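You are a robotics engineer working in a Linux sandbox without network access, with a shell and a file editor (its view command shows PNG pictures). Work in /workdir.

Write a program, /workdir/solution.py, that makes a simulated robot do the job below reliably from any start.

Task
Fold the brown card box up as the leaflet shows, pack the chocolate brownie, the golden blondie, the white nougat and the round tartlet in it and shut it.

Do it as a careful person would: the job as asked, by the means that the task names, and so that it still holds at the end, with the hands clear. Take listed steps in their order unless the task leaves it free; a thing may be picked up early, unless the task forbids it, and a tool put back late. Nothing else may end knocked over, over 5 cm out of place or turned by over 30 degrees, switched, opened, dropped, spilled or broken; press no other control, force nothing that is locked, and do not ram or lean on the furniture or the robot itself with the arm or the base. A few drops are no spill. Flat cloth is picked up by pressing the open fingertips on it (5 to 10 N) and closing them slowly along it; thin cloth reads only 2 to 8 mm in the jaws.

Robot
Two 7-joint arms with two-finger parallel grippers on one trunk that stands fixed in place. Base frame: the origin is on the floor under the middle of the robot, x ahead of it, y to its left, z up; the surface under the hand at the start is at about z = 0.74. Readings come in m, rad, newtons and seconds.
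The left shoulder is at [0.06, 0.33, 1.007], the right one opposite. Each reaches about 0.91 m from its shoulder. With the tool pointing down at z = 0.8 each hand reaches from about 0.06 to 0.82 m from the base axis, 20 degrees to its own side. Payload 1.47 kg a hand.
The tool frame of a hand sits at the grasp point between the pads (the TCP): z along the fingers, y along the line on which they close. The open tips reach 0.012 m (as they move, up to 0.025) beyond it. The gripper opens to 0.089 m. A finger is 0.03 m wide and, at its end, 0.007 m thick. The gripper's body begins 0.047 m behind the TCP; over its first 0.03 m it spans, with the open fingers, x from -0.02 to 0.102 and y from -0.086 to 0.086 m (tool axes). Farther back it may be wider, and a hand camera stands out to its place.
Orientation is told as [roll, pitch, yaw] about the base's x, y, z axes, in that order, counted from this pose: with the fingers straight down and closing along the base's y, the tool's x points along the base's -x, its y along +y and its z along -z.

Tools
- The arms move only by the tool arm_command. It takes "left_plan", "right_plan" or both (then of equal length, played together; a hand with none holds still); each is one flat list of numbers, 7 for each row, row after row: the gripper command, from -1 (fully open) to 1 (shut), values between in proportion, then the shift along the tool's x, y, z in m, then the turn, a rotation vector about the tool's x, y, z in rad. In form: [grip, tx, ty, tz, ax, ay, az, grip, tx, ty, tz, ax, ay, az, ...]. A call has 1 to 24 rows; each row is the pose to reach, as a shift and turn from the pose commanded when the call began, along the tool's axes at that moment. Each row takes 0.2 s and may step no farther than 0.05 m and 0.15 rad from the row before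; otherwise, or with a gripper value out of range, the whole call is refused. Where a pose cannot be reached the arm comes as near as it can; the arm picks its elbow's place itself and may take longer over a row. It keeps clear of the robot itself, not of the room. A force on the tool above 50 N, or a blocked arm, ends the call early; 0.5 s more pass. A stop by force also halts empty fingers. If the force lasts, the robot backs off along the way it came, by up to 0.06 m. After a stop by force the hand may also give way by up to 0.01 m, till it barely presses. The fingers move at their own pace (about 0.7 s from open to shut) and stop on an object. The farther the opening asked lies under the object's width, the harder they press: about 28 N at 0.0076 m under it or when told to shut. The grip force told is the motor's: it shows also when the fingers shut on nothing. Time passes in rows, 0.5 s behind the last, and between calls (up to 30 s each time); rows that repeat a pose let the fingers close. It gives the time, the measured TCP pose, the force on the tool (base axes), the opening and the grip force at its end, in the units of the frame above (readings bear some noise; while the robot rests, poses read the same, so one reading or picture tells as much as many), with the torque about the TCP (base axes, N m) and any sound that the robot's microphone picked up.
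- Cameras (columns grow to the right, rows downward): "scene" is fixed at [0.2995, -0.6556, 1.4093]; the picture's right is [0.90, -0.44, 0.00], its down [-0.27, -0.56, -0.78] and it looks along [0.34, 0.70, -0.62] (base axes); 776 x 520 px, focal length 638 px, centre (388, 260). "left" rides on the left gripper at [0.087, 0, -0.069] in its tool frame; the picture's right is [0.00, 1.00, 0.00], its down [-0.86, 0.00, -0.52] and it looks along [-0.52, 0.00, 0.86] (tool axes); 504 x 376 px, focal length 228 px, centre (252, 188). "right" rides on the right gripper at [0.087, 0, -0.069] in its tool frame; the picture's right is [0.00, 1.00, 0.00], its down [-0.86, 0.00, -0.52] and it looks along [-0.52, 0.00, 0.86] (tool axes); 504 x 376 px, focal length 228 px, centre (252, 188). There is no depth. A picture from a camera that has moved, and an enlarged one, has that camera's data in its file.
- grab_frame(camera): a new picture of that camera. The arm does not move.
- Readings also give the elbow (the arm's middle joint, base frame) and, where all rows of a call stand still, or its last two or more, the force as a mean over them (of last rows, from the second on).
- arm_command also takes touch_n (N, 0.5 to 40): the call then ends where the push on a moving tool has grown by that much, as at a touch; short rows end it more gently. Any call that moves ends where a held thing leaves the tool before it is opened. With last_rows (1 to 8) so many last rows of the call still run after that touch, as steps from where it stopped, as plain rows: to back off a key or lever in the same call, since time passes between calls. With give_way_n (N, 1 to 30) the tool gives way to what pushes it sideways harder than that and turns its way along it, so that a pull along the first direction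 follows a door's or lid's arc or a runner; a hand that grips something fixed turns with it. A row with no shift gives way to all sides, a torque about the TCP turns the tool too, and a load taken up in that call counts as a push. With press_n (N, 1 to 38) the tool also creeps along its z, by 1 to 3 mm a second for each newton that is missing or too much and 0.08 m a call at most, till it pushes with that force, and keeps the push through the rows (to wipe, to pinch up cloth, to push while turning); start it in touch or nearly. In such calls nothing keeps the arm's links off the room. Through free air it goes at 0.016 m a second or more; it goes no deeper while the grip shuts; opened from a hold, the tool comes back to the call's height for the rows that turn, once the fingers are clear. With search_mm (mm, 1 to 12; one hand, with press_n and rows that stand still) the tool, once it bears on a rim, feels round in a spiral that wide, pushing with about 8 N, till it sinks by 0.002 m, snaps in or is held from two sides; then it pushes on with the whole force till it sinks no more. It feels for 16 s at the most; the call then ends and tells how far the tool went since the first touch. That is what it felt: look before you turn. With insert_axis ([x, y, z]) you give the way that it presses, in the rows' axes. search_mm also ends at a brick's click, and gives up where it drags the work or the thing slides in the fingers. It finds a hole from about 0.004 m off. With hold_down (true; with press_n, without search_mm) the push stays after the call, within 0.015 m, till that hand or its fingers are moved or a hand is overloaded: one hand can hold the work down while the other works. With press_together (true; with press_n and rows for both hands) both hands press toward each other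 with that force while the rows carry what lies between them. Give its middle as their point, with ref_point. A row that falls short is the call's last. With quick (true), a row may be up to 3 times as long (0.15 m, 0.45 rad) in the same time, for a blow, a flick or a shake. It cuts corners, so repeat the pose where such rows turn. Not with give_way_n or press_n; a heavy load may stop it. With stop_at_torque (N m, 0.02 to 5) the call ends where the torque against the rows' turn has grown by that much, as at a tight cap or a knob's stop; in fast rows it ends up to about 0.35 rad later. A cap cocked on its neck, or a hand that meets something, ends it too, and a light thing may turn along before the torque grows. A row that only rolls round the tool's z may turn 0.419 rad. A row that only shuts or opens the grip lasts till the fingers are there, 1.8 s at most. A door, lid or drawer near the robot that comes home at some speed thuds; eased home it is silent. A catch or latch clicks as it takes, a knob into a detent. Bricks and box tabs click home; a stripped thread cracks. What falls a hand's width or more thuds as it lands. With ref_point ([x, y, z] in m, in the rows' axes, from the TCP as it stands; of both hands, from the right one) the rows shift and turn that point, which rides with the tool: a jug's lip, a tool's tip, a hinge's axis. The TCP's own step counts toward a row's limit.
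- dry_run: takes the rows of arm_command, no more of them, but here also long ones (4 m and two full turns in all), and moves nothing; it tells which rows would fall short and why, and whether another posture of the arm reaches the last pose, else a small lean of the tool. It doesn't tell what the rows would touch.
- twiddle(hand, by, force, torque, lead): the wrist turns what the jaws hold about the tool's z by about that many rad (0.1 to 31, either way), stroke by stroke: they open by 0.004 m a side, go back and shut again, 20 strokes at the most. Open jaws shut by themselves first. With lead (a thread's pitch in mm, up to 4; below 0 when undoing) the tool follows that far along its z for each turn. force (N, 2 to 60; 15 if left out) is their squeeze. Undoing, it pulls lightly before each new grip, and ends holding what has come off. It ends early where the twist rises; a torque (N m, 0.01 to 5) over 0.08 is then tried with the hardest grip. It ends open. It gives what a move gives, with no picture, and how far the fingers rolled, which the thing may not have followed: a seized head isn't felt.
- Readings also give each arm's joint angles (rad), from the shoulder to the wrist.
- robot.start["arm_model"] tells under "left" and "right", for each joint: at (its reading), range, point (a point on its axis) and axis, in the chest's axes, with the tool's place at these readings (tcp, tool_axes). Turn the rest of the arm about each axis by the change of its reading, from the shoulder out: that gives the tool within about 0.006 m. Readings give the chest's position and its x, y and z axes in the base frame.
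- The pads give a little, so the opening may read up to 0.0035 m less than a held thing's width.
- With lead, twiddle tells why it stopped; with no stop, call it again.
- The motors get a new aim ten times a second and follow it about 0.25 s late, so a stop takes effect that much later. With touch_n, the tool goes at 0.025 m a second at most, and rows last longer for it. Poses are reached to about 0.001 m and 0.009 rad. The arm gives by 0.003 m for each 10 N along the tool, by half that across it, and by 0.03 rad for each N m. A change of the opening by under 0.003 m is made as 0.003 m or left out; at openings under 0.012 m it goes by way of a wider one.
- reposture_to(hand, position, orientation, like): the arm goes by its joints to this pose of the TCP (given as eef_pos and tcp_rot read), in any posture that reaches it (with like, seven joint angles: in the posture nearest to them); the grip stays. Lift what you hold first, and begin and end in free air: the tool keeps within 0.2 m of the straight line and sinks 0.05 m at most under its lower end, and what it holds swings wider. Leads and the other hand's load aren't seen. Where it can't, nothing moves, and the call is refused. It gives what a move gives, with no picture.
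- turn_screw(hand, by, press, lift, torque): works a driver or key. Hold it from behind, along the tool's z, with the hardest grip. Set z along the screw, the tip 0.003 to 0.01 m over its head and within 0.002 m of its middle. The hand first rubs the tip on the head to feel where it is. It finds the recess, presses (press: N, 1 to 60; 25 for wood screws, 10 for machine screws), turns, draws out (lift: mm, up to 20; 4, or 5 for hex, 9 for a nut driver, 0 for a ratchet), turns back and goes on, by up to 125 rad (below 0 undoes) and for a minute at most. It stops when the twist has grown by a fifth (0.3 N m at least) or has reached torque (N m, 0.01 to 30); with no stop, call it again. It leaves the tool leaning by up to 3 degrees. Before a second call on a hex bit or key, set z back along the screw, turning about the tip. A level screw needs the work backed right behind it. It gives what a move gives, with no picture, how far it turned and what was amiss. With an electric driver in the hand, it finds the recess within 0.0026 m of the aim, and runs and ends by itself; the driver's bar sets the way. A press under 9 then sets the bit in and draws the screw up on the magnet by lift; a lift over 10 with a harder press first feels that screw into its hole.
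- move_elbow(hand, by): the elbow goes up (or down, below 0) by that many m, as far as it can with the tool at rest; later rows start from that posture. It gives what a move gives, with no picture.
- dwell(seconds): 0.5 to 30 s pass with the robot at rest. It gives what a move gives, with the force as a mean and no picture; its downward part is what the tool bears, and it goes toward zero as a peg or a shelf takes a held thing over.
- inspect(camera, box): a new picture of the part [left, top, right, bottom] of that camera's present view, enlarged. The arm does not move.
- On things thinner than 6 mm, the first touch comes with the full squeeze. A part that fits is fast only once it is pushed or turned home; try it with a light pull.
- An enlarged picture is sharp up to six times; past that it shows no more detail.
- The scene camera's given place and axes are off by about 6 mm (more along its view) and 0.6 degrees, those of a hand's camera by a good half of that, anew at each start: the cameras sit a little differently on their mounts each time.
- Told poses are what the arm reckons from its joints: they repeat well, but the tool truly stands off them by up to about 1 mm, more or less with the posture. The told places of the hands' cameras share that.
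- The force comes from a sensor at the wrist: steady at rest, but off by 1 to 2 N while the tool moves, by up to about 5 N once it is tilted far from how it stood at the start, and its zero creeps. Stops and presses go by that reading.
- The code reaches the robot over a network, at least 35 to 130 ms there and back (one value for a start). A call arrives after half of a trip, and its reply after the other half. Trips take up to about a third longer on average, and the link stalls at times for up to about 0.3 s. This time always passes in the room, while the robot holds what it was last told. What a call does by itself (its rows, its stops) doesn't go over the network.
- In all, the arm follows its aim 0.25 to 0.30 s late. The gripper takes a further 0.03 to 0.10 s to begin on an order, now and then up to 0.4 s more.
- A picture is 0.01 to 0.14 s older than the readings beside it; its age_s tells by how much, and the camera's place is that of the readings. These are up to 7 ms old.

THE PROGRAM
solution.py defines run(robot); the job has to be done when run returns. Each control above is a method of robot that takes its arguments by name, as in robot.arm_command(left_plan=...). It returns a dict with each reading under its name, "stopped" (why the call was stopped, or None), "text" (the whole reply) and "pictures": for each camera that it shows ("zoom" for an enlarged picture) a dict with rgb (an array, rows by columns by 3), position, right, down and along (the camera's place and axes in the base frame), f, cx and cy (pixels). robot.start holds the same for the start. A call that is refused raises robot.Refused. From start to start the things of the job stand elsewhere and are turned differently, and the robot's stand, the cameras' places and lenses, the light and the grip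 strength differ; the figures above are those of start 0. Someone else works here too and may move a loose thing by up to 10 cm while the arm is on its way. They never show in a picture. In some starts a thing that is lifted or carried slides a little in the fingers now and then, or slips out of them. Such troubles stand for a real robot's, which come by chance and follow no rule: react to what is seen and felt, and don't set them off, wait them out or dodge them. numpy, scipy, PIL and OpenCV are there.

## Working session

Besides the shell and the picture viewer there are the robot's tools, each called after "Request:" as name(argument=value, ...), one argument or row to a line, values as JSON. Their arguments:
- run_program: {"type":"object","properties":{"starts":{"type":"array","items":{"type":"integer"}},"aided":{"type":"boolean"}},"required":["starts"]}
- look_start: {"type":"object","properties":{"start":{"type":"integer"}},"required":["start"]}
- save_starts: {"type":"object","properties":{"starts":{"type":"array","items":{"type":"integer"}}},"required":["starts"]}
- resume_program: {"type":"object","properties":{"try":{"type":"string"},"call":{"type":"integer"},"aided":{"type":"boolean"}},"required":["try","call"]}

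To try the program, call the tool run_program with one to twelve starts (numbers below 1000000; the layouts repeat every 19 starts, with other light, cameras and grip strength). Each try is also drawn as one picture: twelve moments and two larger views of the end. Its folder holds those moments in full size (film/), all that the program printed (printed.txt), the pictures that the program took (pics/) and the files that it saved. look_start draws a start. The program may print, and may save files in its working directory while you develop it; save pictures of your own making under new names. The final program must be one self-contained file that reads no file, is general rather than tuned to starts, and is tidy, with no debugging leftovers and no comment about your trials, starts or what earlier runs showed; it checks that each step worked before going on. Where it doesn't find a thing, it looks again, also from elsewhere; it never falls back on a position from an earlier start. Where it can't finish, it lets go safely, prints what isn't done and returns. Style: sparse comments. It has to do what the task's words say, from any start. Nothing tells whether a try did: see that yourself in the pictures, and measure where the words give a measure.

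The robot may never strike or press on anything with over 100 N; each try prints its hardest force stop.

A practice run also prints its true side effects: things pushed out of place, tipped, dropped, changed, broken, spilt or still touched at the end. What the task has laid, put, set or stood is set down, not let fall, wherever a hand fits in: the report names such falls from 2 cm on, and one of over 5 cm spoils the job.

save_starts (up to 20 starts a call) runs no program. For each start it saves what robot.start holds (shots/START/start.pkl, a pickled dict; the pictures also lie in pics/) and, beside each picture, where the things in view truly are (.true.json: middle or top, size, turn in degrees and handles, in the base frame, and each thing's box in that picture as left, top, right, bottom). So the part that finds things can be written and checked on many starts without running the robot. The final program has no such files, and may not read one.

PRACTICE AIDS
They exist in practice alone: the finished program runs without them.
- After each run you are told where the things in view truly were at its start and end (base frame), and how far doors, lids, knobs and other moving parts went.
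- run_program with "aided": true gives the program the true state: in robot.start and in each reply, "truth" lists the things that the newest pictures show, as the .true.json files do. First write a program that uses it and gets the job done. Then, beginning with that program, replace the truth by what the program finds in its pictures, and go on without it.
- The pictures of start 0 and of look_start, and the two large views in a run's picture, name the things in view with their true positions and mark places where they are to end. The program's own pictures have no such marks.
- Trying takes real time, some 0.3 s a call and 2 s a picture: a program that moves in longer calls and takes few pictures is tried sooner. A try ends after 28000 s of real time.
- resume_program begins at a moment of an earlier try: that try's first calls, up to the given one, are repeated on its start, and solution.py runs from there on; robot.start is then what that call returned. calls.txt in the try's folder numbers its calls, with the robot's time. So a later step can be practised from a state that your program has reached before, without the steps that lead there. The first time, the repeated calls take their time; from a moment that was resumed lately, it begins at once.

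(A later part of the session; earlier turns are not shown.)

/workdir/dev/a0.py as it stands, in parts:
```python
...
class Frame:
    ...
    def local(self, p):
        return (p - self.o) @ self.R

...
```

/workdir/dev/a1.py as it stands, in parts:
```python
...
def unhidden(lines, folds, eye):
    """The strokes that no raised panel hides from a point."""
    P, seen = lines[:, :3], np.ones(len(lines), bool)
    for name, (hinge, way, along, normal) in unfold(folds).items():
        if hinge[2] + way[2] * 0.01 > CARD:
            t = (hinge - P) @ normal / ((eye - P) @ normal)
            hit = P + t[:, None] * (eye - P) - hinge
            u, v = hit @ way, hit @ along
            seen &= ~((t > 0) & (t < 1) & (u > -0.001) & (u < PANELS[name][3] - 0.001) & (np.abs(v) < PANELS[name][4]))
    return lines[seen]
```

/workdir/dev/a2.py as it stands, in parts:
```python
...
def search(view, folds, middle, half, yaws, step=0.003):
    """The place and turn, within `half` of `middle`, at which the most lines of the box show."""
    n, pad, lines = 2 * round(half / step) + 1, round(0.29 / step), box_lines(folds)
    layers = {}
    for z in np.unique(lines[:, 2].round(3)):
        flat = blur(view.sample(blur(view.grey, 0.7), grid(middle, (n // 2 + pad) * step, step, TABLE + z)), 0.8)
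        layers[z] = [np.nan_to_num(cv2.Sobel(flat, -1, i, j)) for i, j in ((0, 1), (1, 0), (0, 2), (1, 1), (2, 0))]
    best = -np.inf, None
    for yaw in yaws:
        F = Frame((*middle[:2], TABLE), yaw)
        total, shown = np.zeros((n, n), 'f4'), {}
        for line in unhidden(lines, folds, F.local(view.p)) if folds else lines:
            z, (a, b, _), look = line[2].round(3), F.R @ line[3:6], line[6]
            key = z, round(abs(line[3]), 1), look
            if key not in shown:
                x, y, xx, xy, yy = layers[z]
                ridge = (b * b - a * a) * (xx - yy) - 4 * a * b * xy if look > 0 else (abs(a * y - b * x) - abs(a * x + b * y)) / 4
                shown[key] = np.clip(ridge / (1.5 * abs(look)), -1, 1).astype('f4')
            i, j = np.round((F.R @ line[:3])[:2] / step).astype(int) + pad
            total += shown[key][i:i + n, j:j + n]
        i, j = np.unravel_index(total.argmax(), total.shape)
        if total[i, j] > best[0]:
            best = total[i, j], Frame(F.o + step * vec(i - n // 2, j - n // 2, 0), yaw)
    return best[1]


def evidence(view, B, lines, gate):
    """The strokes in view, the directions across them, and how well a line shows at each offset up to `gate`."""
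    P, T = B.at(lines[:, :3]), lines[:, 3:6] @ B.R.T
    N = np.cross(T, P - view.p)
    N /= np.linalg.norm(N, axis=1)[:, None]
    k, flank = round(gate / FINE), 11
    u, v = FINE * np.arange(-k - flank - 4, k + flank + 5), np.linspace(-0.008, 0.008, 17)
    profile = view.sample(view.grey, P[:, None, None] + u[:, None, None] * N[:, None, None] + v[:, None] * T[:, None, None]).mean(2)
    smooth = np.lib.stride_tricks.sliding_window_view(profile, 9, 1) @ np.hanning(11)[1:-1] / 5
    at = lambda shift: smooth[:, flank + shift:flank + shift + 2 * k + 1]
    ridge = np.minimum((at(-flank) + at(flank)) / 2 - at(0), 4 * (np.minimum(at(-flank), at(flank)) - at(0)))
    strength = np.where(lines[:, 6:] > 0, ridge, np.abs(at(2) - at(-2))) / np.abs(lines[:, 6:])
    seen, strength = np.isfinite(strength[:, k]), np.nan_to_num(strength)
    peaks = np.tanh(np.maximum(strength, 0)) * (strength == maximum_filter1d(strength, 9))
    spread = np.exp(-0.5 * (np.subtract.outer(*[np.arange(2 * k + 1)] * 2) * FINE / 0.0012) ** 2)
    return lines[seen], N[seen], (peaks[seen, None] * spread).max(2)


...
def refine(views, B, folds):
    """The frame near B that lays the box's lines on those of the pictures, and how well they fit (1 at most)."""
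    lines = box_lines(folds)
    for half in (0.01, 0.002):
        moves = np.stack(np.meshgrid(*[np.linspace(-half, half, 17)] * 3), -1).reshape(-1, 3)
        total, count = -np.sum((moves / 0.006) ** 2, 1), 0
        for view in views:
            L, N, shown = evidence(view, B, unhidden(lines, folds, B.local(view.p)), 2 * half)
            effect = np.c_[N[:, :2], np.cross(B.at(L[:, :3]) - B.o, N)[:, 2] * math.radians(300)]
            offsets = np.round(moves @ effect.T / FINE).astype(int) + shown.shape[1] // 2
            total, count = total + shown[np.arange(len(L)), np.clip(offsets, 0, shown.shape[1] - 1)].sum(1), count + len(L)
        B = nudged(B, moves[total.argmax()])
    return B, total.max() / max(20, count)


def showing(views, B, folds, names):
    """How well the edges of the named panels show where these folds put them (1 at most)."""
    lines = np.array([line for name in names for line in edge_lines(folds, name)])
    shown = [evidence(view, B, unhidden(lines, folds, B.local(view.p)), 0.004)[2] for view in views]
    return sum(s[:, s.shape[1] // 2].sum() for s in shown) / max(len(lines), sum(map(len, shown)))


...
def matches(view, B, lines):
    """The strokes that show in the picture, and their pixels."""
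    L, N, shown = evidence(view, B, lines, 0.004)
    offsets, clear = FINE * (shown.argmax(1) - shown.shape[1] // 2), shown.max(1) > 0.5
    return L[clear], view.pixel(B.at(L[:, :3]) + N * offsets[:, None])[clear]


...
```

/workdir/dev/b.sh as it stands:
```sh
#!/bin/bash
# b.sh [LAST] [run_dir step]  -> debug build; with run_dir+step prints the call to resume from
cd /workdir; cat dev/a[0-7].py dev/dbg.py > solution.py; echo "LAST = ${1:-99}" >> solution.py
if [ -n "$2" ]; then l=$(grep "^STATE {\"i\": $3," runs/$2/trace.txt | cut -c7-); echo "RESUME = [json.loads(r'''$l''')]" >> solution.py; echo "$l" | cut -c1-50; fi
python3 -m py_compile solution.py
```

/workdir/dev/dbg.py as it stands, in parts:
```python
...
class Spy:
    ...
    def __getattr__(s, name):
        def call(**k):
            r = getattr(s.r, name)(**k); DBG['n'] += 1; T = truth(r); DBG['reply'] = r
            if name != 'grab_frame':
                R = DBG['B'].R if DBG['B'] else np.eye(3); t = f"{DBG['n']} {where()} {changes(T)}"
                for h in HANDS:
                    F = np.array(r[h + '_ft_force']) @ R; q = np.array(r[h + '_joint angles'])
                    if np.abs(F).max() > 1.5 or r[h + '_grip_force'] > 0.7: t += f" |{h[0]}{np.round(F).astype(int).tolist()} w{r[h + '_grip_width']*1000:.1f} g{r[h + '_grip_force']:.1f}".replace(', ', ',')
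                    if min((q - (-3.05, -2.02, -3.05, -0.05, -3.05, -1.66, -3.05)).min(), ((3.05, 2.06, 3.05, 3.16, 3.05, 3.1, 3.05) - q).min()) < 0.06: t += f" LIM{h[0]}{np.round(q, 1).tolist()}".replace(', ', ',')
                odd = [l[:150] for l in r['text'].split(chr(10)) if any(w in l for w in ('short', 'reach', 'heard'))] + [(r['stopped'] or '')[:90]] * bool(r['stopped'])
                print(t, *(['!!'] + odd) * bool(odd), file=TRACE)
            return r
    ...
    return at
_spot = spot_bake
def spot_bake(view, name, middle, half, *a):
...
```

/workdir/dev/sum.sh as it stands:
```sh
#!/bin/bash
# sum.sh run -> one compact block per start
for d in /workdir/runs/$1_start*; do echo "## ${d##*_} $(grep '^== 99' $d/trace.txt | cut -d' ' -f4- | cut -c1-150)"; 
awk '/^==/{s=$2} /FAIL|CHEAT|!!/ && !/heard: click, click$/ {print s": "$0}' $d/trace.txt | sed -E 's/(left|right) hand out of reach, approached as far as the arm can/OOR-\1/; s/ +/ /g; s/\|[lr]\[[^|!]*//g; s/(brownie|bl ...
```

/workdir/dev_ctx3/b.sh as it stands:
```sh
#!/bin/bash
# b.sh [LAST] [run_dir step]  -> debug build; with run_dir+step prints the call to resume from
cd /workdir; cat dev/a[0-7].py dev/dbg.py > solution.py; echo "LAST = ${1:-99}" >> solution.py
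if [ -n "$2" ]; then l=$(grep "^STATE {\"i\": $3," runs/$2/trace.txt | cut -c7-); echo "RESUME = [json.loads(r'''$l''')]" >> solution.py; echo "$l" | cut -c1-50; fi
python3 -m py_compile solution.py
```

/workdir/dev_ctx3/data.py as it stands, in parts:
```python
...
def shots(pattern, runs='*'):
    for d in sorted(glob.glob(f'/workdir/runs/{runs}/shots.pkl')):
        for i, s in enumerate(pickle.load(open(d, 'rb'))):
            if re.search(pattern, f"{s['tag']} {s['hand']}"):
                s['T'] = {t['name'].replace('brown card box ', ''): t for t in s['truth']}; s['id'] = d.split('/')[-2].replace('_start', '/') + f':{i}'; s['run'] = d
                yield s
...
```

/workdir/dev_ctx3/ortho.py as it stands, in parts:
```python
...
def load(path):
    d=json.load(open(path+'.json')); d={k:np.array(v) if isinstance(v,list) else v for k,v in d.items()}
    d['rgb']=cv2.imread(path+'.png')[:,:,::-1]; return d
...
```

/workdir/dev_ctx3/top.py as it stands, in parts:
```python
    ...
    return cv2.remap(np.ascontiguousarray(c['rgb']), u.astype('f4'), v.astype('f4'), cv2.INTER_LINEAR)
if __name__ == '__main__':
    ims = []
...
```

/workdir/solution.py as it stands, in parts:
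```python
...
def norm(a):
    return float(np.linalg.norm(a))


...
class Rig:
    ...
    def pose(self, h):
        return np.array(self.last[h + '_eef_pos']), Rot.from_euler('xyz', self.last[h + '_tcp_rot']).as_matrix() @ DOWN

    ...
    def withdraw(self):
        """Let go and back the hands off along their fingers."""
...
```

Request:
run_program(
  starts=[0,2,4,8,12],
  aided=true,
)

```text
start 0: the program crashed; ended at 27 s after 19 calls; force stops 0; side effects: none; picture: runs/049_start0/film.png
truly, at the start (base frame, m): brown card box middle [0.552, -0.172, 0.741], turned -98.0 degrees; chocolate brownie middle [0.665, 0.176, 0.76], turned 151.0 degrees; brown card box inside top [0.553, -0.172, 0.743], turned -98.0 degrees; golden blondie middle [0.589, 0.224, 0.76], turned 141.0 degrees; white nougat middle [0.617, 0.1, 0.76], turned 144.0 degrees; round tartlet middle [0.541, 0.148, 0.76], turned 147.0 degrees; square board middle [0.603, 0.162, 0.745], turned 147.0 degrees; brown card box inner wall middle [0.403, -0.151, 0.741], turned to 0.0 degrees (shut 90.0, open 0.0); brown card box wall top middle [0.428, -0.154, 0.741], turned to -0.0 degrees (shut 90.0, open 0.0); brown card box left front ear middle [0.466, -0.05, 0.741], turned to -0.0 degrees (shut 90.0, open 0.0); brown card box front wall middle [0.453, -0.158, 0.741], turned to -0.0 degrees (shut 90.0, open 0.0); brown card box right front ear middle [0.436, -0.266, 0.741], turned to -0.0 degrees (shut 90.0, open 0.0); brown card box left side middle [0.567, -0.063, 0.741], turned to 0.0 degrees (shut 90.0, open 0.0); brown card box right side middle [0.537, -0.28, 0.741], turned to 0.0 degrees (shut 90.0, open 0.0); brown card box left back ear middle [0.664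, -0.077, 0.741], turned to 0.0 degrees (shut 90.0, open 0.0); brown card box back wall middle [0.65, -0.185, 0.741], turned to -0.0 degrees (shut 90.0, open 0.0)
truly, at the end (base frame, m): brown card box middle [0.552, -0.172, 0.741], turned -98.0 degrees; chocolate brownie middle [0.665, 0.176, 0.76], turned 151.0 degrees; brown card box inside top [0.553, -0.172, 0.743], turned -98.0 degrees; golden blondie middle [0.589, 0.224, 0.76], turned 141.0 degrees; white nougat middle [0.617, 0.1, 0.76], turned 144.0 degrees; round tartlet middle [0.541, 0.148, 0.76], turned 147.0 degrees; brown card box right side middle [0.537, -0.28, 0.741], turned to 0.0 degrees (shut 90.0, open 0.0); brown card box left side middle [0.567, -0.063, 0.741], turned to 0.0 degrees (shut 90.0, open 0.0); brown card box left front ear middle [0.466, -0.05, 0.741], turned to -0.0 degrees (shut 90.0, open 0.0); brown card box right front ear middle [0.436, -0.266, 0.741], turned to -0.0 degrees (shut 90.0, open 0.0); brown card box right back ear middle [0.635, -0.293, 0.741], turned to 0.0 degrees (shut 90.0, open 0.0); brown card box front wall middle [0.453, -0.158, 0.741], turned to -0.0 degrees (shut 90.0, open 0.0); brown card box left back ear middle [0.664, -0.077, 0.741], turned to 0.0 degrees (shut 90.0, open 0.0); brown card box wall top middle [0.428, -0.154, 0.741], turned to -0.0 degrees (shut 90.0, open 0.0); brown card box inner wall middle [0.403, -0.151, 0.741], turned to 0.0 degrees (shut 90.0, open 0.0); brown card box back wall middle [0.65, -0.185, 0.741], turned to -0.0 degrees (shut 90.0, open 0.0)
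truly, parts that move: brown card box inner wall turns from 90 (shut) to 0 (open) degrees: 0 at the start, 0 to 0 on the way, 0 at the end; brown card box wall top turns from 90 (shut) to 0 (open) degrees: -0 at the start, -0 to -0 on the way, -0 at the end; brown card box left front ear turns from 90 (shut) to 0 (open) degrees: -0 at the start, -0 to -0 on the way, -0 at the end; brown card box front wall turns from 90 (shut) to 0 (open) degrees: -0 at the start, -0 to -0 on the way, -0 at the end; brown card box right front ear turns from 90 (shut) to 0 (open) degrees: -0 at the start, -0 to -0 on the way, -0 at the end; brown card box left side turns from 90 (shut) to 0 (open) degrees: 0 at the start, 0 to 0 on the way, 0 at the end; brown card box right side turns from 90 (shut) to 0 (open) degrees: 0 at the start, 0 to 0 on the way, 0 at the end; brown card box left back ear turns from 90 (shut) to 0 (open) degrees: 0 at the start, 0 to 0 on the way, 0 at the end
Traceback (most recent call last):
  File "solution.py", line 1248, in run
    mark(g, B, i, title)
    ~~~~^^^^^^^^^^^^^^^^
  File "solution.py", line 1360, in mark
    print('STATE', json.dumps(state), file=TRACE)
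                   ~~~~~~~~~~^^^^^^^
TypeError: Object of type int64 is not JSON serializable

start 2: the program crashed; ended at 50 s after 39 calls; force stops 0; side effects: none; picture: runs/049_start2/film.png
truly, at the start (base frame, m): brown card box middle [0.539, -0.055, 0.741], turned -86.0 degrees; chocolate brownie middle [0.549, 0.183, 0.76], turned 7.0 degrees; brown card box inside top [0.541, -0.055, 0.743], turned -86.0 degrees; golden blondie middle [0.639, 0.188, 0.76], turned -3.0 degrees; white nougat middle [0.544, 0.273, 0.76], turned 0.0 degrees; round tartlet middle [0.633, 0.278, 0.76], turned 3.0 degrees; brown card box inner wall middle [0.389, -0.064, 0.741], turned to -0.0 degrees (shut 90.0, open 0.0); brown card box wall top middle [0.414, -0.063, 0.741], turned to -0.0 degrees (shut 90.0, open 0.0); brown card box front wall middle [0.44, -0.061, 0.741], turned to -0.0 degrees (shut 90.0, open 0.0); brown card box right front ear middle [0.445, -0.17, 0.741], turned to -0.0 degrees (shut 90.0, open 0.0); brown card box left front ear middle [0.431, 0.048, 0.741], turned to -0.0 degrees (shut 90.0, open 0.0); square board middle [0.591, 0.231, 0.745], turned 3.0 degrees; brown card box right side middle [0.546, -0.164, 0.741], turned to 0.0 degrees (shut 90.0, open 0.0); brown card box left side middle [0.533, 0.054, 0.741], turned to 0.0 degrees (shut 90.0, open 0.0); brown card box back wall middle [0.638, -0.049, 0.741], turned to -0.0 degrees (shut 90.0, open 0.0); brown card box right back ear middle [0.645, -0.158, 0.741], turned to 0.0 degrees (shut 90.0, open 0.0)
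truly, at the end (base frame, m): brown card box middle [0.571, -0.115, 0.742], turned -95.0 degrees; chocolate brownie middle [0.549, 0.183, 0.76], turned 7.0 degrees; brown card box inside top [0.572, -0.115, 0.743], turned -95.0 degrees; golden blondie middle [0.639, 0.188, 0.76], turned -3.0 degrees; white nougat middle [0.544, 0.273, 0.76], turned 0.0 degrees; round tartlet middle [0.633, 0.278, 0.76], turned 3.0 degrees; brown card box right side middle [0.562, -0.224, 0.742], turned to -0.0 degrees (shut 90.0, open 0.0); brown card box left side middle [0.58, -0.006, 0.742], turned to 0.0 degrees (shut 90.0, open 0.0); brown card box left front ear middle [0.479, 0.002, 0.742], turned to -0.0 degrees (shut 90.0, open 0.0); brown card box right front ear middle [0.46, -0.215, 0.742], turned to 0.0 degrees (shut 90.0, open 0.0); brown card box right back ear middle [0.66, -0.232, 0.742], turned to 0.0 degrees (shut 90.0, open 0.0); brown card box front wall middle [0.472, -0.106, 0.742], turned to 0.0 degrees (shut 90.0, open 0.0); brown card box left back ear middle [0.678, -0.015, 0.742], turned to 0.1 degrees (shut 90.0, open 0.0); brown card box wall top middle [0.446, -0.104, 0.742], turned to -0.0 degrees (shut 90.0, open 0.0); brown card box inner wall middle [0.421, -0.102, 0.742], turned to -0.0 degrees (shut 90.0, open 0.0); brown card box back wall middle [0.67, -0.123, 0.742], turned to -0.0 degrees (shut 90.0, open 0.0)
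truly, parts that move: brown card box inner wall turns from 90 (shut) to 0 (open) degrees: -0 at the start, -0 to -0 on the way, -0 at the end; brown card box wall top turns from 90 (shut) to 0 (open) degrees: -0 at the start, -0 to -0 on the way, -0 at the end; brown card box front wall turns from 90 (shut) to 0 (open) degrees: -0 at the start, -0 to -0 on the way, 0 at the end; brown card box right front ear turns from 90 (shut) to 0 (open) degrees: -0 at the start, -0 to -0 on the way, 0 at the end; brown card box left front ear turns from 90 (shut) to 0 (open) degrees: -0 at the start, -0 to -0 on the way, -0 at the end; brown card box right side turns from 90 (shut) to 0 (open) degrees: 0 at the start, 0 to 0 on the way, -0 at the end; brown card box left side turns from 90 (shut) to 0 (open) degrees: 0 at the start, 0 to 0 on the way, 0 at the end; brown card box back wall turns from 90 (shut) to 0 (open) degrees: -0 at the start, -0 to -0 on the way, -0 at the end
Traceback (most recent call last):
  File "solution.py", line 1248, in run
    mark(g, B, i, title)
    ~~~~^^^^^^^^^^^^^^^^
  File "solution.py", line 1360, in mark
    print('STATE', json.dumps(state), file=TRACE)
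                   ~~~~~~~~~~^^^^^^^
TypeError: Object of type int64 is not JSON serializable

start 4: the program crashed; ended at 77 s after 60 calls; force stops 0; side effects: none; picture: runs/049_start4/film.png
truly, at the start (base frame, m): brown card box middle [0.55, -0.148, 0.741], turned -176.0 degrees; chocolate brownie middle [0.402, 0.298, 0.76], turned -36.0 degrees; brown card box inside top [0.55, -0.15, 0.743], turned -176.0 degrees; golden blondie middle [0.47, 0.24, 0.76], turned -46.0 degrees; white nougat middle [0.459, 0.367, 0.76], turned -43.0 degrees; round tartlet middle [0.528, 0.309, 0.76], turned -40.0 degrees; brown card box right side middle [0.441, -0.155, 0.741], turned to 0.0 degrees (shut 90.0, open 0.0); brown card box right front ear middle [0.435, -0.054, 0.741], turned to -0.0 degrees (shut 90.0, open 0.0); brown card box front wall middle [0.544, -0.049, 0.741], turned to -0.0 degrees (shut 90.0, open 0.0); brown card box wall top middle [0.542, -0.023, 0.741], turned to -0.0 degrees (shut 90.0, open 0.0); brown card box right back ear middle [0.447, -0.254, 0.741], turned to 0.0 degrees (shut 90.0, open 0.0); brown card box inner wall middle [0.54, 0.002, 0.741], turned to 0.0 degrees (shut 90.0, open 0.0); square board middle [0.465, 0.304, 0.745], turned -40.0 degrees; brown card box back wall middle [0.556, -0.247, 0.741], turned to -0.0 degrees (shut 90.0, open 0.0); brown card box left side middle [0.659, -0.141, 0.741], turned to 0.0 degrees (shut 90.0, open 0.0); brown card box left front ear middle [0.652, -0.04, 0.741], turned to -0.0 degrees (shut 90.0, open 0.0)
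truly, at the end (base frame, m): brown card box middle [0.524, -0.132, 0.742], turned -103.0 degrees; chocolate brownie middle [0.402, 0.298, 0.76], turned -36.0 degrees; brown card box inside top [0.526, -0.132, 0.743], turned -103.0 degrees; golden blondie middle [0.47, 0.24, 0.76], turned -46.0 degrees; white nougat middle [0.459, 0.367, 0.76], turned -43.0 degrees; round tartlet middle [0.528, 0.309, 0.76], turned -40.0 degrees; brown card box right side middle [0.499, -0.238, 0.742], turned to 0.0 degrees (shut 90.0, open 0.0); brown card box left side middle [0.549, -0.026, 0.742], turned to -0.0 degrees (shut 90.0, open 0.0); brown card box left front ear middle [0.45, -0.003, 0.741], turned to 0.0 degrees (shut 90.0, open 0.0); brown card box right back ear middle [0.595, -0.26, 0.742], turned to 0.0 degrees (shut 90.0, open 0.0); brown card box right front ear middle [0.4, -0.215, 0.742], turned to 0.0 degrees (shut 90.0, open 0.0); brown card box front wall middle [0.427, -0.109, 0.742], turned to 0.0 degrees (shut 90.0, open 0.0); brown card box wall top middle [0.402, -0.103, 0.742], turned to -0.1 degrees (shut 90.0, open 0.0); brown card box left back ear middle [0.645, -0.048, 0.742], turned to 0.0 degrees (shut 90.0, open 0.0); brown card box inner wall middle [0.377, -0.098, 0.742], turned to 0.0 degrees (shut 90.0, open 0.0); brown card box back wall middle [0.621, -0.155, 0.742], turned to -0.0 degrees (shut 90.0, open 0.0)
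truly, parts that move: brown card box right side turns from 90 (shut) to 0 (open) degrees: 0 at the start, 0 to 0 on the way, 0 at the end; brown card box right front ear turns from 90 (shut) to 0 (open) degrees: -0 at the start, -0 to -0 on the way, 0 at the end; brown card box front wall turns from 90 (shut) to 0 (open) degrees: -0 at the start, -0 to -0 on the way, 0 at the end; brown card box wall top turns from 90 (shut) to 0 (open) degrees: -0 at the start, -0.1 to 0.1 on the way, -0.1 at the end; brown card box right back ear turns from 90 (shut) to 0 (open) degrees: 0 at the start, 0 to 0 on the way, 0 at the end; brown card box inner wall turns from 90 (shut) to 0 (open) degrees: 0 at the start, 0 to 0.1 on the way, 0 at the end; brown card box back wall turns from 90 (shut) to 0 (open) degrees: -0 at the start, -0 to -0 on the way, -0 at the end; brown card box left side turns from 90 (shut) to 0 (open) degrees: 0 at the start, 0 to 0 on the way, -0 at the end
Traceback (most recent call last):
  File "solution.py", line 1248, in run
    mark(g, B, i, title)
    ~~~~^^^^^^^^^^^^^^^^
  File "solution.py", line 1360, in mark
    print('STATE', json.dumps(state), file=TRACE)
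                   ~~~~~~~~~~^^^^^^^
TypeError: Object of type int64 is not JSON serializable

start 8: the program crashed; ended at 80 s after 56 calls; force stops 0; side effects: none; picture: runs/049_start8/film.png
truly, at the start (base frame, m): brown card box middle [0.484, -0.279, 0.741], turned -8.0 degrees; chocolate brownie middle [0.554, 0.122, 0.76], turned 57.0 degrees; brown card box inside top [0.484, -0.277, 0.743], turned -8.0 degrees; golden blondie middle [0.609, 0.193, 0.76], turned 47.0 degrees; white nougat middle [0.483, 0.176, 0.76], turned 50.0 degrees; round tartlet middle [0.537, 0.248, 0.76], turned 53.0 degrees; brown card box left back ear middle [0.389, -0.166, 0.741], turned to 0.0 degrees (shut 90.0, open 0.0); brown card box left side middle [0.376, -0.264, 0.741], turned to 0.0 degrees (shut 90.0, open 0.0); brown card box back wall middle [0.497, -0.18, 0.741], turned to -0.0 degrees (shut 90.0, open 0.0); brown card box left lid wing middle [0.412, -0.071, 0.741], turned to 0.0 degrees (shut 90.0, open 0.0); brown card box lid middle [0.51, -0.087, 0.741], turned to 0.0 degrees (shut 90.0, open 0.0); brown card box left front ear middle [0.362, -0.365, 0.741], turned to -0.0 degrees (shut 90.0, open 0.0); square board middle [0.546, 0.185, 0.745], turned 53.0 degrees; brown card box front wall middle [0.471, -0.377, 0.741], turned to -0.0 degrees (shut 90.0, open 0.0); brown card box right back ear middle [0.605, -0.195, 0.741], turned to 0.0 degrees (shut 90.0, open 0.0); brown card box right side middle [0.592, -0.293, 0.741], turned to 0.0 degrees (shut 90.0, open 0.0)
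truly, at the end (base frame, m): brown card box middle [0.513, -0.136, 0.742], turned -95.0 degrees; chocolate brownie middle [0.554, 0.122, 0.76], turned 57.0 degrees; brown card box inside top [0.515, -0.136, 0.743], turned -95.0 degrees; golden blondie middle [0.609, 0.193, 0.76], turned 47.0 degrees; white nougat middle [0.483, 0.176, 0.76], turned 50.0 degrees; round tartlet middle [0.537, 0.248, 0.76], turned 53.0 degrees; brown card box right side middle [0.503, -0.244, 0.742], turned to -0.0 degrees (shut 90.0, open 0.0); brown card box left side middle [0.523, -0.027, 0.742], turned to -0.0 degrees (shut 90.0, open 0.0); brown card box left front ear middle [0.422, -0.018, 0.742], turned to 0.0 degrees (shut 90.0, open 0.0); brown card box right front ear middle [0.401, -0.235, 0.742], turned to 0.0 degrees (shut 90.0, open 0.0); brown card box right back ear middle [0.601, -0.253, 0.742], turned to -0.0 degrees (shut 90.0, open 0.0); brown card box left back ear middle [0.621, -0.036, 0.742], turned to 0.0 degrees (shut 90.0, open 0.0); brown card box front wall middle [0.414, -0.126, 0.742], turned to 0.0 degrees (shut 90.0, open 0.0); brown card box wall top middle [0.388, -0.124, 0.742], turned to 0.2 degrees (shut 90.0, open 0.0); brown card box back wall middle [0.612, -0.145, 0.742], turned to -0.0 degrees (shut 90.0, open 0.0); brown card box inner wall middle [0.363, -0.121, 0.742], turned to 0.0 degrees (shut 90.0, open 0.0)
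truly, parts that move: brown card box left back ear turns from 90 (shut) to 0 (open) degrees: 0 at the start, 0 to 0 on the way, 0 at the end; brown card box left side turns from 90 (shut) to 0 (open) degrees: 0 at the start, 0 to 0.1 on the way, -0 at the end; brown card box back wall turns from 90 (shut) to 0 (open) degrees: -0 at the start, -0 to -0 on the way, -0 at the end; brown card box left lid wing turns from 90 (shut) to 0 (open) degrees: 0 at the start, 0 to 0.1 on the way, 0.1 at the end; brown card box lid turns from 90 (shut) to 0 (open) degrees: 0 at the start, 0 to 0 on the way, -0 at the end; brown card box left front ear turns from 90 (shut) to 0 (open) degrees: -0 at the start, -0 to -0 on the way, 0 at the end; brown card box front wall turns from 90 (shut) to 0 (open) degrees: -0 at the start, -0 to -0 on the way, 0 at the end; brown card box right back ear turns from 90 (shut) to 0 (open) degrees: 0 at the start, 0 to 0 on the way, -0 at the end
Traceback (most recent call last):
  File "solution.py", line 1248, in run
    mark(g, B, i, title)
    ~~~~^^^^^^^^^^^^^^^^
  File "solution.py", line 1360, in mark
    print('STATE', json.dumps(state), file=TRACE)
                   ~~~~~~~~~~^^^^^^^
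TypeError: Object of type int64 is not JSON serializable

start 12: the program crashed; ended at 52 s after 39 calls; force stops 0; side effects: none; picture: runs/049_start12/film.png
truly, at the start (base frame, m): brown card box middle [0.554, -0.183, 0.741], turned -101.0 degrees; chocolate brownie middle [0.554, 0.062, 0.76], turned -14.0 degrees; brown card box inside top [0.556, -0.184, 0.743], turned -101.0 degrees; golden blondie middle [0.64, 0.035, 0.76], turned -24.0 degrees; white nougat middle [0.582, 0.148, 0.76], turned -21.0 degrees; round tartlet middle [0.668, 0.12, 0.76], turned -18.0 degrees; brown card box wall top middle [0.431, -0.16, 0.741], turned to -0.0 degrees (shut 90.0, open 0.0); brown card box front wall middle [0.456, -0.165, 0.741], turned to -0.0 degrees (shut 90.0, open 0.0); brown card box inner wall middle [0.406, -0.155, 0.741], turned to 0.0 degrees (shut 90.0, open 0.0); brown card box right front ear middle [0.433, -0.271, 0.741], turned to -0.0 degrees (shut 90.0, open 0.0); brown card box left front ear middle [0.475, -0.057, 0.741], turned to -0.0 degrees (shut 90.0, open 0.0); brown card box right side middle [0.533, -0.291, 0.741], turned to 0.0 degrees (shut 90.0, open 0.0); brown card box left side middle [0.575, -0.076, 0.741], turned to 0.0 degrees (shut 90.0, open 0.0); brown card box back wall middle [0.651, -0.202, 0.741], turned to -0.0 degrees (shut 90.0, open 0.0); brown card box right back ear middle [0.63, -0.309, 0.741], turned to 0.0 degrees (shut 90.0, open 0.0); brown card box left back ear middle [0.671, -0.095, 0.741], turned to 0.0 degrees (shut 90.0, open 0.0)
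truly, at the end (base frame, m): brown card box middle [0.512, -0.225, 0.742], turned -100.0 degrees; chocolate brownie middle [0.554, 0.062, 0.76], turned -14.0 degrees; brown card box inside top [0.513, -0.225, 0.743], turned -100.0 degrees; golden blondie middle [0.64, 0.035, 0.76], turned -24.0 degrees; white nougat middle [0.582, 0.148, 0.76], turned -21.0 degrees; round tartlet middle [0.668, 0.12, 0.76], turned -18.0 degrees; brown card box right side middle [0.492, -0.332, 0.742], turned to 0.0 degrees (shut 90.0, open 0.0); brown card box left side middle [0.531, -0.117, 0.742], turned to -0.0 degrees (shut 90.0, open 0.0); brown card box left front ear middle [0.431, -0.1, 0.741], turned to 0.0 degrees (shut 90.0, open 0.0); brown card box right front ear middle [0.392, -0.314, 0.742], turned to 0.0 degrees (shut 90.0, open 0.0); brown card box right back ear middle [0.589, -0.349, 0.742], turned to 0.0 degrees (shut 90.0, open 0.0); brown card box front wall middle [0.414, -0.207, 0.742], turned to 0.0 degrees (shut 90.0, open 0.0); brown card box wall top middle [0.388, -0.203, 0.742], turned to 0.0 degrees (shut 90.0, open 0.0); brown card box left back ear middle [0.628, -0.135, 0.742], turned to 0.0 degrees (shut 90.0, open 0.0); brown card box inner wall middle [0.363, -0.198, 0.742], turned to 0.0 degrees (shut 90.0, open 0.0); brown card box back wall middle [0.609, -0.242, 0.742], turned to -0.0 degrees (shut 90.0, open 0.0)
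truly, parts that move: brown card box wall top turns from 90 (shut) to 0 (open) degrees: -0 at the start, -0 to -0 on the way, 0 at the end; brown card box front wall turns from 90 (shut) to 0 (open) degrees: -0 at the start, -0 to -0 on the way, 0 at the end; brown card box inner wall turns from 90 (shut) to 0 (open) degrees: 0 at the start, 0 to 0 on the way, 0 at the end; brown card box right front ear turns from 90 (shut) to 0 (open) degrees: -0 at the start, -0 to -0 on the way, 0 at the end; brown card box left front ear turns from 90 (shut) to 0 (open) degrees: -0 at the start, -0 to -0 on the way, 0 at the end; brown card box right side turns from 90 (shut) to 0 (open) degrees: 0 at the start, 0 to 0 on the way, 0 at the end; brown card box left side turns from 90 (shut) to 0 (open) degrees: 0 at the start, 0 to 0 on the way, -0 at the end; brown card box back wall turns from 90 (shut) to 0 (open) degrees: -0 at the start, -0 to -0 on the way, -0 at the end
Traceback (most recent call last):
  File "solution.py", line 1248, in run
    mark(g, B, i, title)
    ~~~~^^^^^^^^^^^^^^^^
  File "solution.py", line 1360, in mark
    print('STATE', json.dumps(state), file=TRACE)
                   ~~~~~~~~~~^^^^^^^
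TypeError: Object of type int64 is not JSON serializable
```

```bash
cd /workdir; sed -i "s/json.dumps(state)/json.dumps(state, default=float)/" dev/dbg.py; cat > dev/smoke.py <<'E'
"""plumbing test: runs every step of solution.py on a stand-in robot with stored pictures; vision runs but is overridden"""
import pickle, numpy as np, traceback, os, warnings, sys
warnings.simplefilter('ignore'); os.chdir('/tmp')
G = {'__name__': 's'}; exec(compile(open('/workdir/solution.py').read(), 'solution.py', 'exec'), G)
Rot, DOWN = G['Rot'], G['DOWN']; SH = pickle.load(open('/workdir/runs/048_start16/shots.pkl', 'rb'))
class Robot:
    class Refused(Exception): pass
    def __init__(s):
        s.start = dict(pickle.load(open('/workdir/shots/16/start.pkl', 'rb'))); s.start['truth'] = list(SH[-1]['seen'].values()); s.r = dict(s.start, stopped=None, text='heard: click')
    def put(s, h, p, R): s.r[h + '_eef_pos'] = list(p); s.r[h + '_tcp_rot'] = Rot.from_matrix(R @ DOWN).as_euler('xyz')
    def arm_command(s, **k):
        for h in ('left', 'right'):
            if h + '_plan' in k:
                P = np.reshape(k[h + '_plan'], (-1, 7)); assert 1 <= len(P) <= 24
                d = np.diff(np.vstack([np.zeros(7), P]), axis=0); assert np.linalg.norm(d[:, 1:4], axis=1).max() <= 0.05
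                R = Rot.from_euler('xyz', s.r[h + '_tcp_rot']).as_matrix() @ DOWN
                s.put(h, s.r[h + '_eef_pos'] + R @ P[-1, 1:4], R @ Rot.from_rotvec(P[-1, 4:]).as_matrix())
                s.r[h + '_grip_width'] = max(0.008 if h == 'left' else 0.003, (1 - P[-1, 0]) / 2 * 0.0888); s.r[h + '_grip_force'] = 3
                s.r[h + '_ft_force'] = np.random.normal(0, 9, 3)
        return dict(s.r)
    def dwell(s, seconds): return dict(s.r)
    def reposture_to(s, hand, position, orientation, like): s.r[hand + '_eef_pos'] = position; s.r[hand + '_tcp_rot'] = orientation; return dict(s.r)
    def grab_frame(s, camera): return dict(s.r, pictures={camera: SH[5 + (camera == 'right')]['pic']})
def wrap(name, result):
    f = G[name]
    def h(*a, **k):
        r = f(*a, **k); return result(r, *a)
    G[name] = h
wrap('refine', lambda r, views, B, *a: (G['Frame'](B.o, B.yaw), 1)); wrap('locate', lambda r, views, B: (G['Frame'](B.o, B.yaw), 1))
wrap('spot_bake', lambda r, view, name, middle, half, *a: (G['Frame']((*middle[:2], r[0].o[2]), 0) if half < 0.2 else r[0], 1))
G['CHEAT'] = False; G['bring'] = lambda g, B: None
robot = Robot(); g, B = G['Rig'](robot), G['Box']()
if 'begin' in G: G['begin'](g, B)
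for i, (title, tries, step, *args) in enumerate(G['STEPS']):
    try:
        if 'mark' in G: G['mark'](g, B, i, title)
        print(i, step(g, B, *args), end='; ')
    except G['Failed'] as e: print(i, 'Failed', e, end='; '); g.withdraw()
    except Exception: print(i, traceback.format_exc()[-500:])
if 'mark' in G: G['mark'](g, B, 99, 'end')
E
dev/b.sh; time python3 dev/smoke.py; for s in 0 2 4 8 12; do grep -A1 "^== 1" runs/049_start$s/trace.txt | tail -1; grep -c '!!' runs/049_start$s/trace.txt; done
```

```text
0 True; 1 False; 2 False; 3 ^^^^^^^^^^^^^^^^^^^^^^^^^^^^^^^^^^^^^^^^^^^^^^^^^^^^
  File "solution.py", line 1333, in gauge
  File "solution.py", line 471, in gauge
  File "solution.py", line 471, in <genexpr>
  File "solution.py", line 465, in showing
    class Box(Frame):
                 ^^^^
  File "solution.py", line 432, in evidence
  File "solution.py", line 386, in sample
    for gate in (0.006, 0.004, 0.003):
                                  ^^^^
ValueError: cannot reshape array of size 0 into shape (0,newaxis,2)

4 ^^^^^^^^^^^^^^^^^^^^^^^^^^^^^^^^^^^^^^^^^^^^^^^^^^^^
  File "solution.py", line 1333, in gauge
  File "solution.py", line 471, in gauge
  File "solution.py", line 471, in <genexpr>
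  File "solution.py", line 465, in showing
    class Box(Frame):
                 ^^^^
  File "solution.py", line 432, in evidence
  File "solution.py", line 386, in sample
    for gate in (0.006, 0.004, 0.003):
                                  ^^^^
ValueError: cannot reshape array of size 0 into shape (0,newaxis,2)

5 True; 6 True; 7 False; 8 False; 9 False; 10 False; 11 False; 12 False; 13 False; 14 True; t=0 bw=89 fw=90 iw=104 lbe=94 lfe=90 llw=87 ls=89 lid=85 lf=93 rbe=95 rfe=90 rlw=87 rs=89 wt=74 [33, 17, 13] [-35, 15, 13] [39, -40, 13] [-29, -51, 13]
JOINTS [0.3, 0.4, 0.5, 1.6, -0.4, 1.1, 0.9] [0.9, -0.1, -0.8, 2.2, -0.2, 0.9, 0.2]
0
JOINTS [0.2, 0.3, 0.5, 1.7, -0.3, 1.0, 0.8] [0.9, -0.0, -0.7, 2.2, -0.1, 0.8, 0.2]
0
JOINTS [0.2, 0.2, 0.6, 1.8, -0.3, 1.0, 0.9] [0.9, -0.2, -0.6, 2.3, -0.2, 0.9, 0.3]
0
JOINTS [0.2, 0.2, 0.6, 1.8, -0.3, 1.0, 0.9] [0.8, -0.2, -0.6, 2.3, -0.2, 0.9, 0.3]
0
JOINTS [0.4, 0.4, 0.6, 1.6, -0.4, 1.1, 1.1] [0.7, -0.3, -0.7, 2.4, -0.3, 0.9, 0.2]
0
real	0m12.459s
user	0m14.277s
sys	0m0.795s
```

```bash
cd /workdir; cat > dev/ed.py <<'E'
import os; os.chdir('/workdir/dev')
def sub(f, old, new, count=1):
    s = open(f).read(); assert old in s, (f, old[:50]); open(f, 'w').write(s.replace(old, new) if count == 0 else s.replace(old, new, count))
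def cut(f, a, b, new):
    s = open(f).read(); i = s.index(a); j = s.index(b, i + 1) if b else len(s); open(f, 'w').write(s[:i] + new + s[j:])
E
cd dev; python3 - <<'E'
from ed import *
sub('a1.py', '"""The strokes that no raised panel hides from a point."""', '"""Which strokes no raised panel hides from a point."""')
sub('a1.py', 'return lines[seen]', 'return seen')
sub('a2.py', 'for line in unhidden(lines, folds, F.local(view.p)) if folds else lines:', 'for line in lines[unhidden(lines, folds, F.local(view.p))] if folds else lines:')
sub('a2.py', 'def evidence(view, B, lines, gate):', 'def evidence(view, B, lines, folds, gate):')
sub('a2.py', 'seen, strength = np.isfinite(strength[:, k]), np.nan_to_num(strength)', 'seen, strength = np.isfinite(strength[:, k]) & unhidden(lines, folds, B.local(view.p)), np.nan_to_num(strength)')
sub('a2.py', 'unhidden(lines, folds, B.local(view.p)), 2 * half)', 'lines, folds, 2 * half)')
sub('a2.py', 'unhidden(lines, folds, B.local(view.p)), 0.004)', 'lines, folds, 0.004)')
sub('a2.py', 'evidence(view, B, lines, 0.004)', 'evidence(view, B, lines, {}, 0.004)')
E
cd ..; dev/b.sh; python3 dev/smoke.py | cut -c1-200
```

```text
0 True; 1 False; 2 False; 3 False; 4 False; 5 True; 6 True; 7 False; 8 False; 9 False; 10 False; 11 False; 12 False; 13 False; 14 True; t=0 bw=89 fw=90 iw=104 lbe=94 lfe=90 llw=87 ls=89 lid=85 lf=93 r
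```

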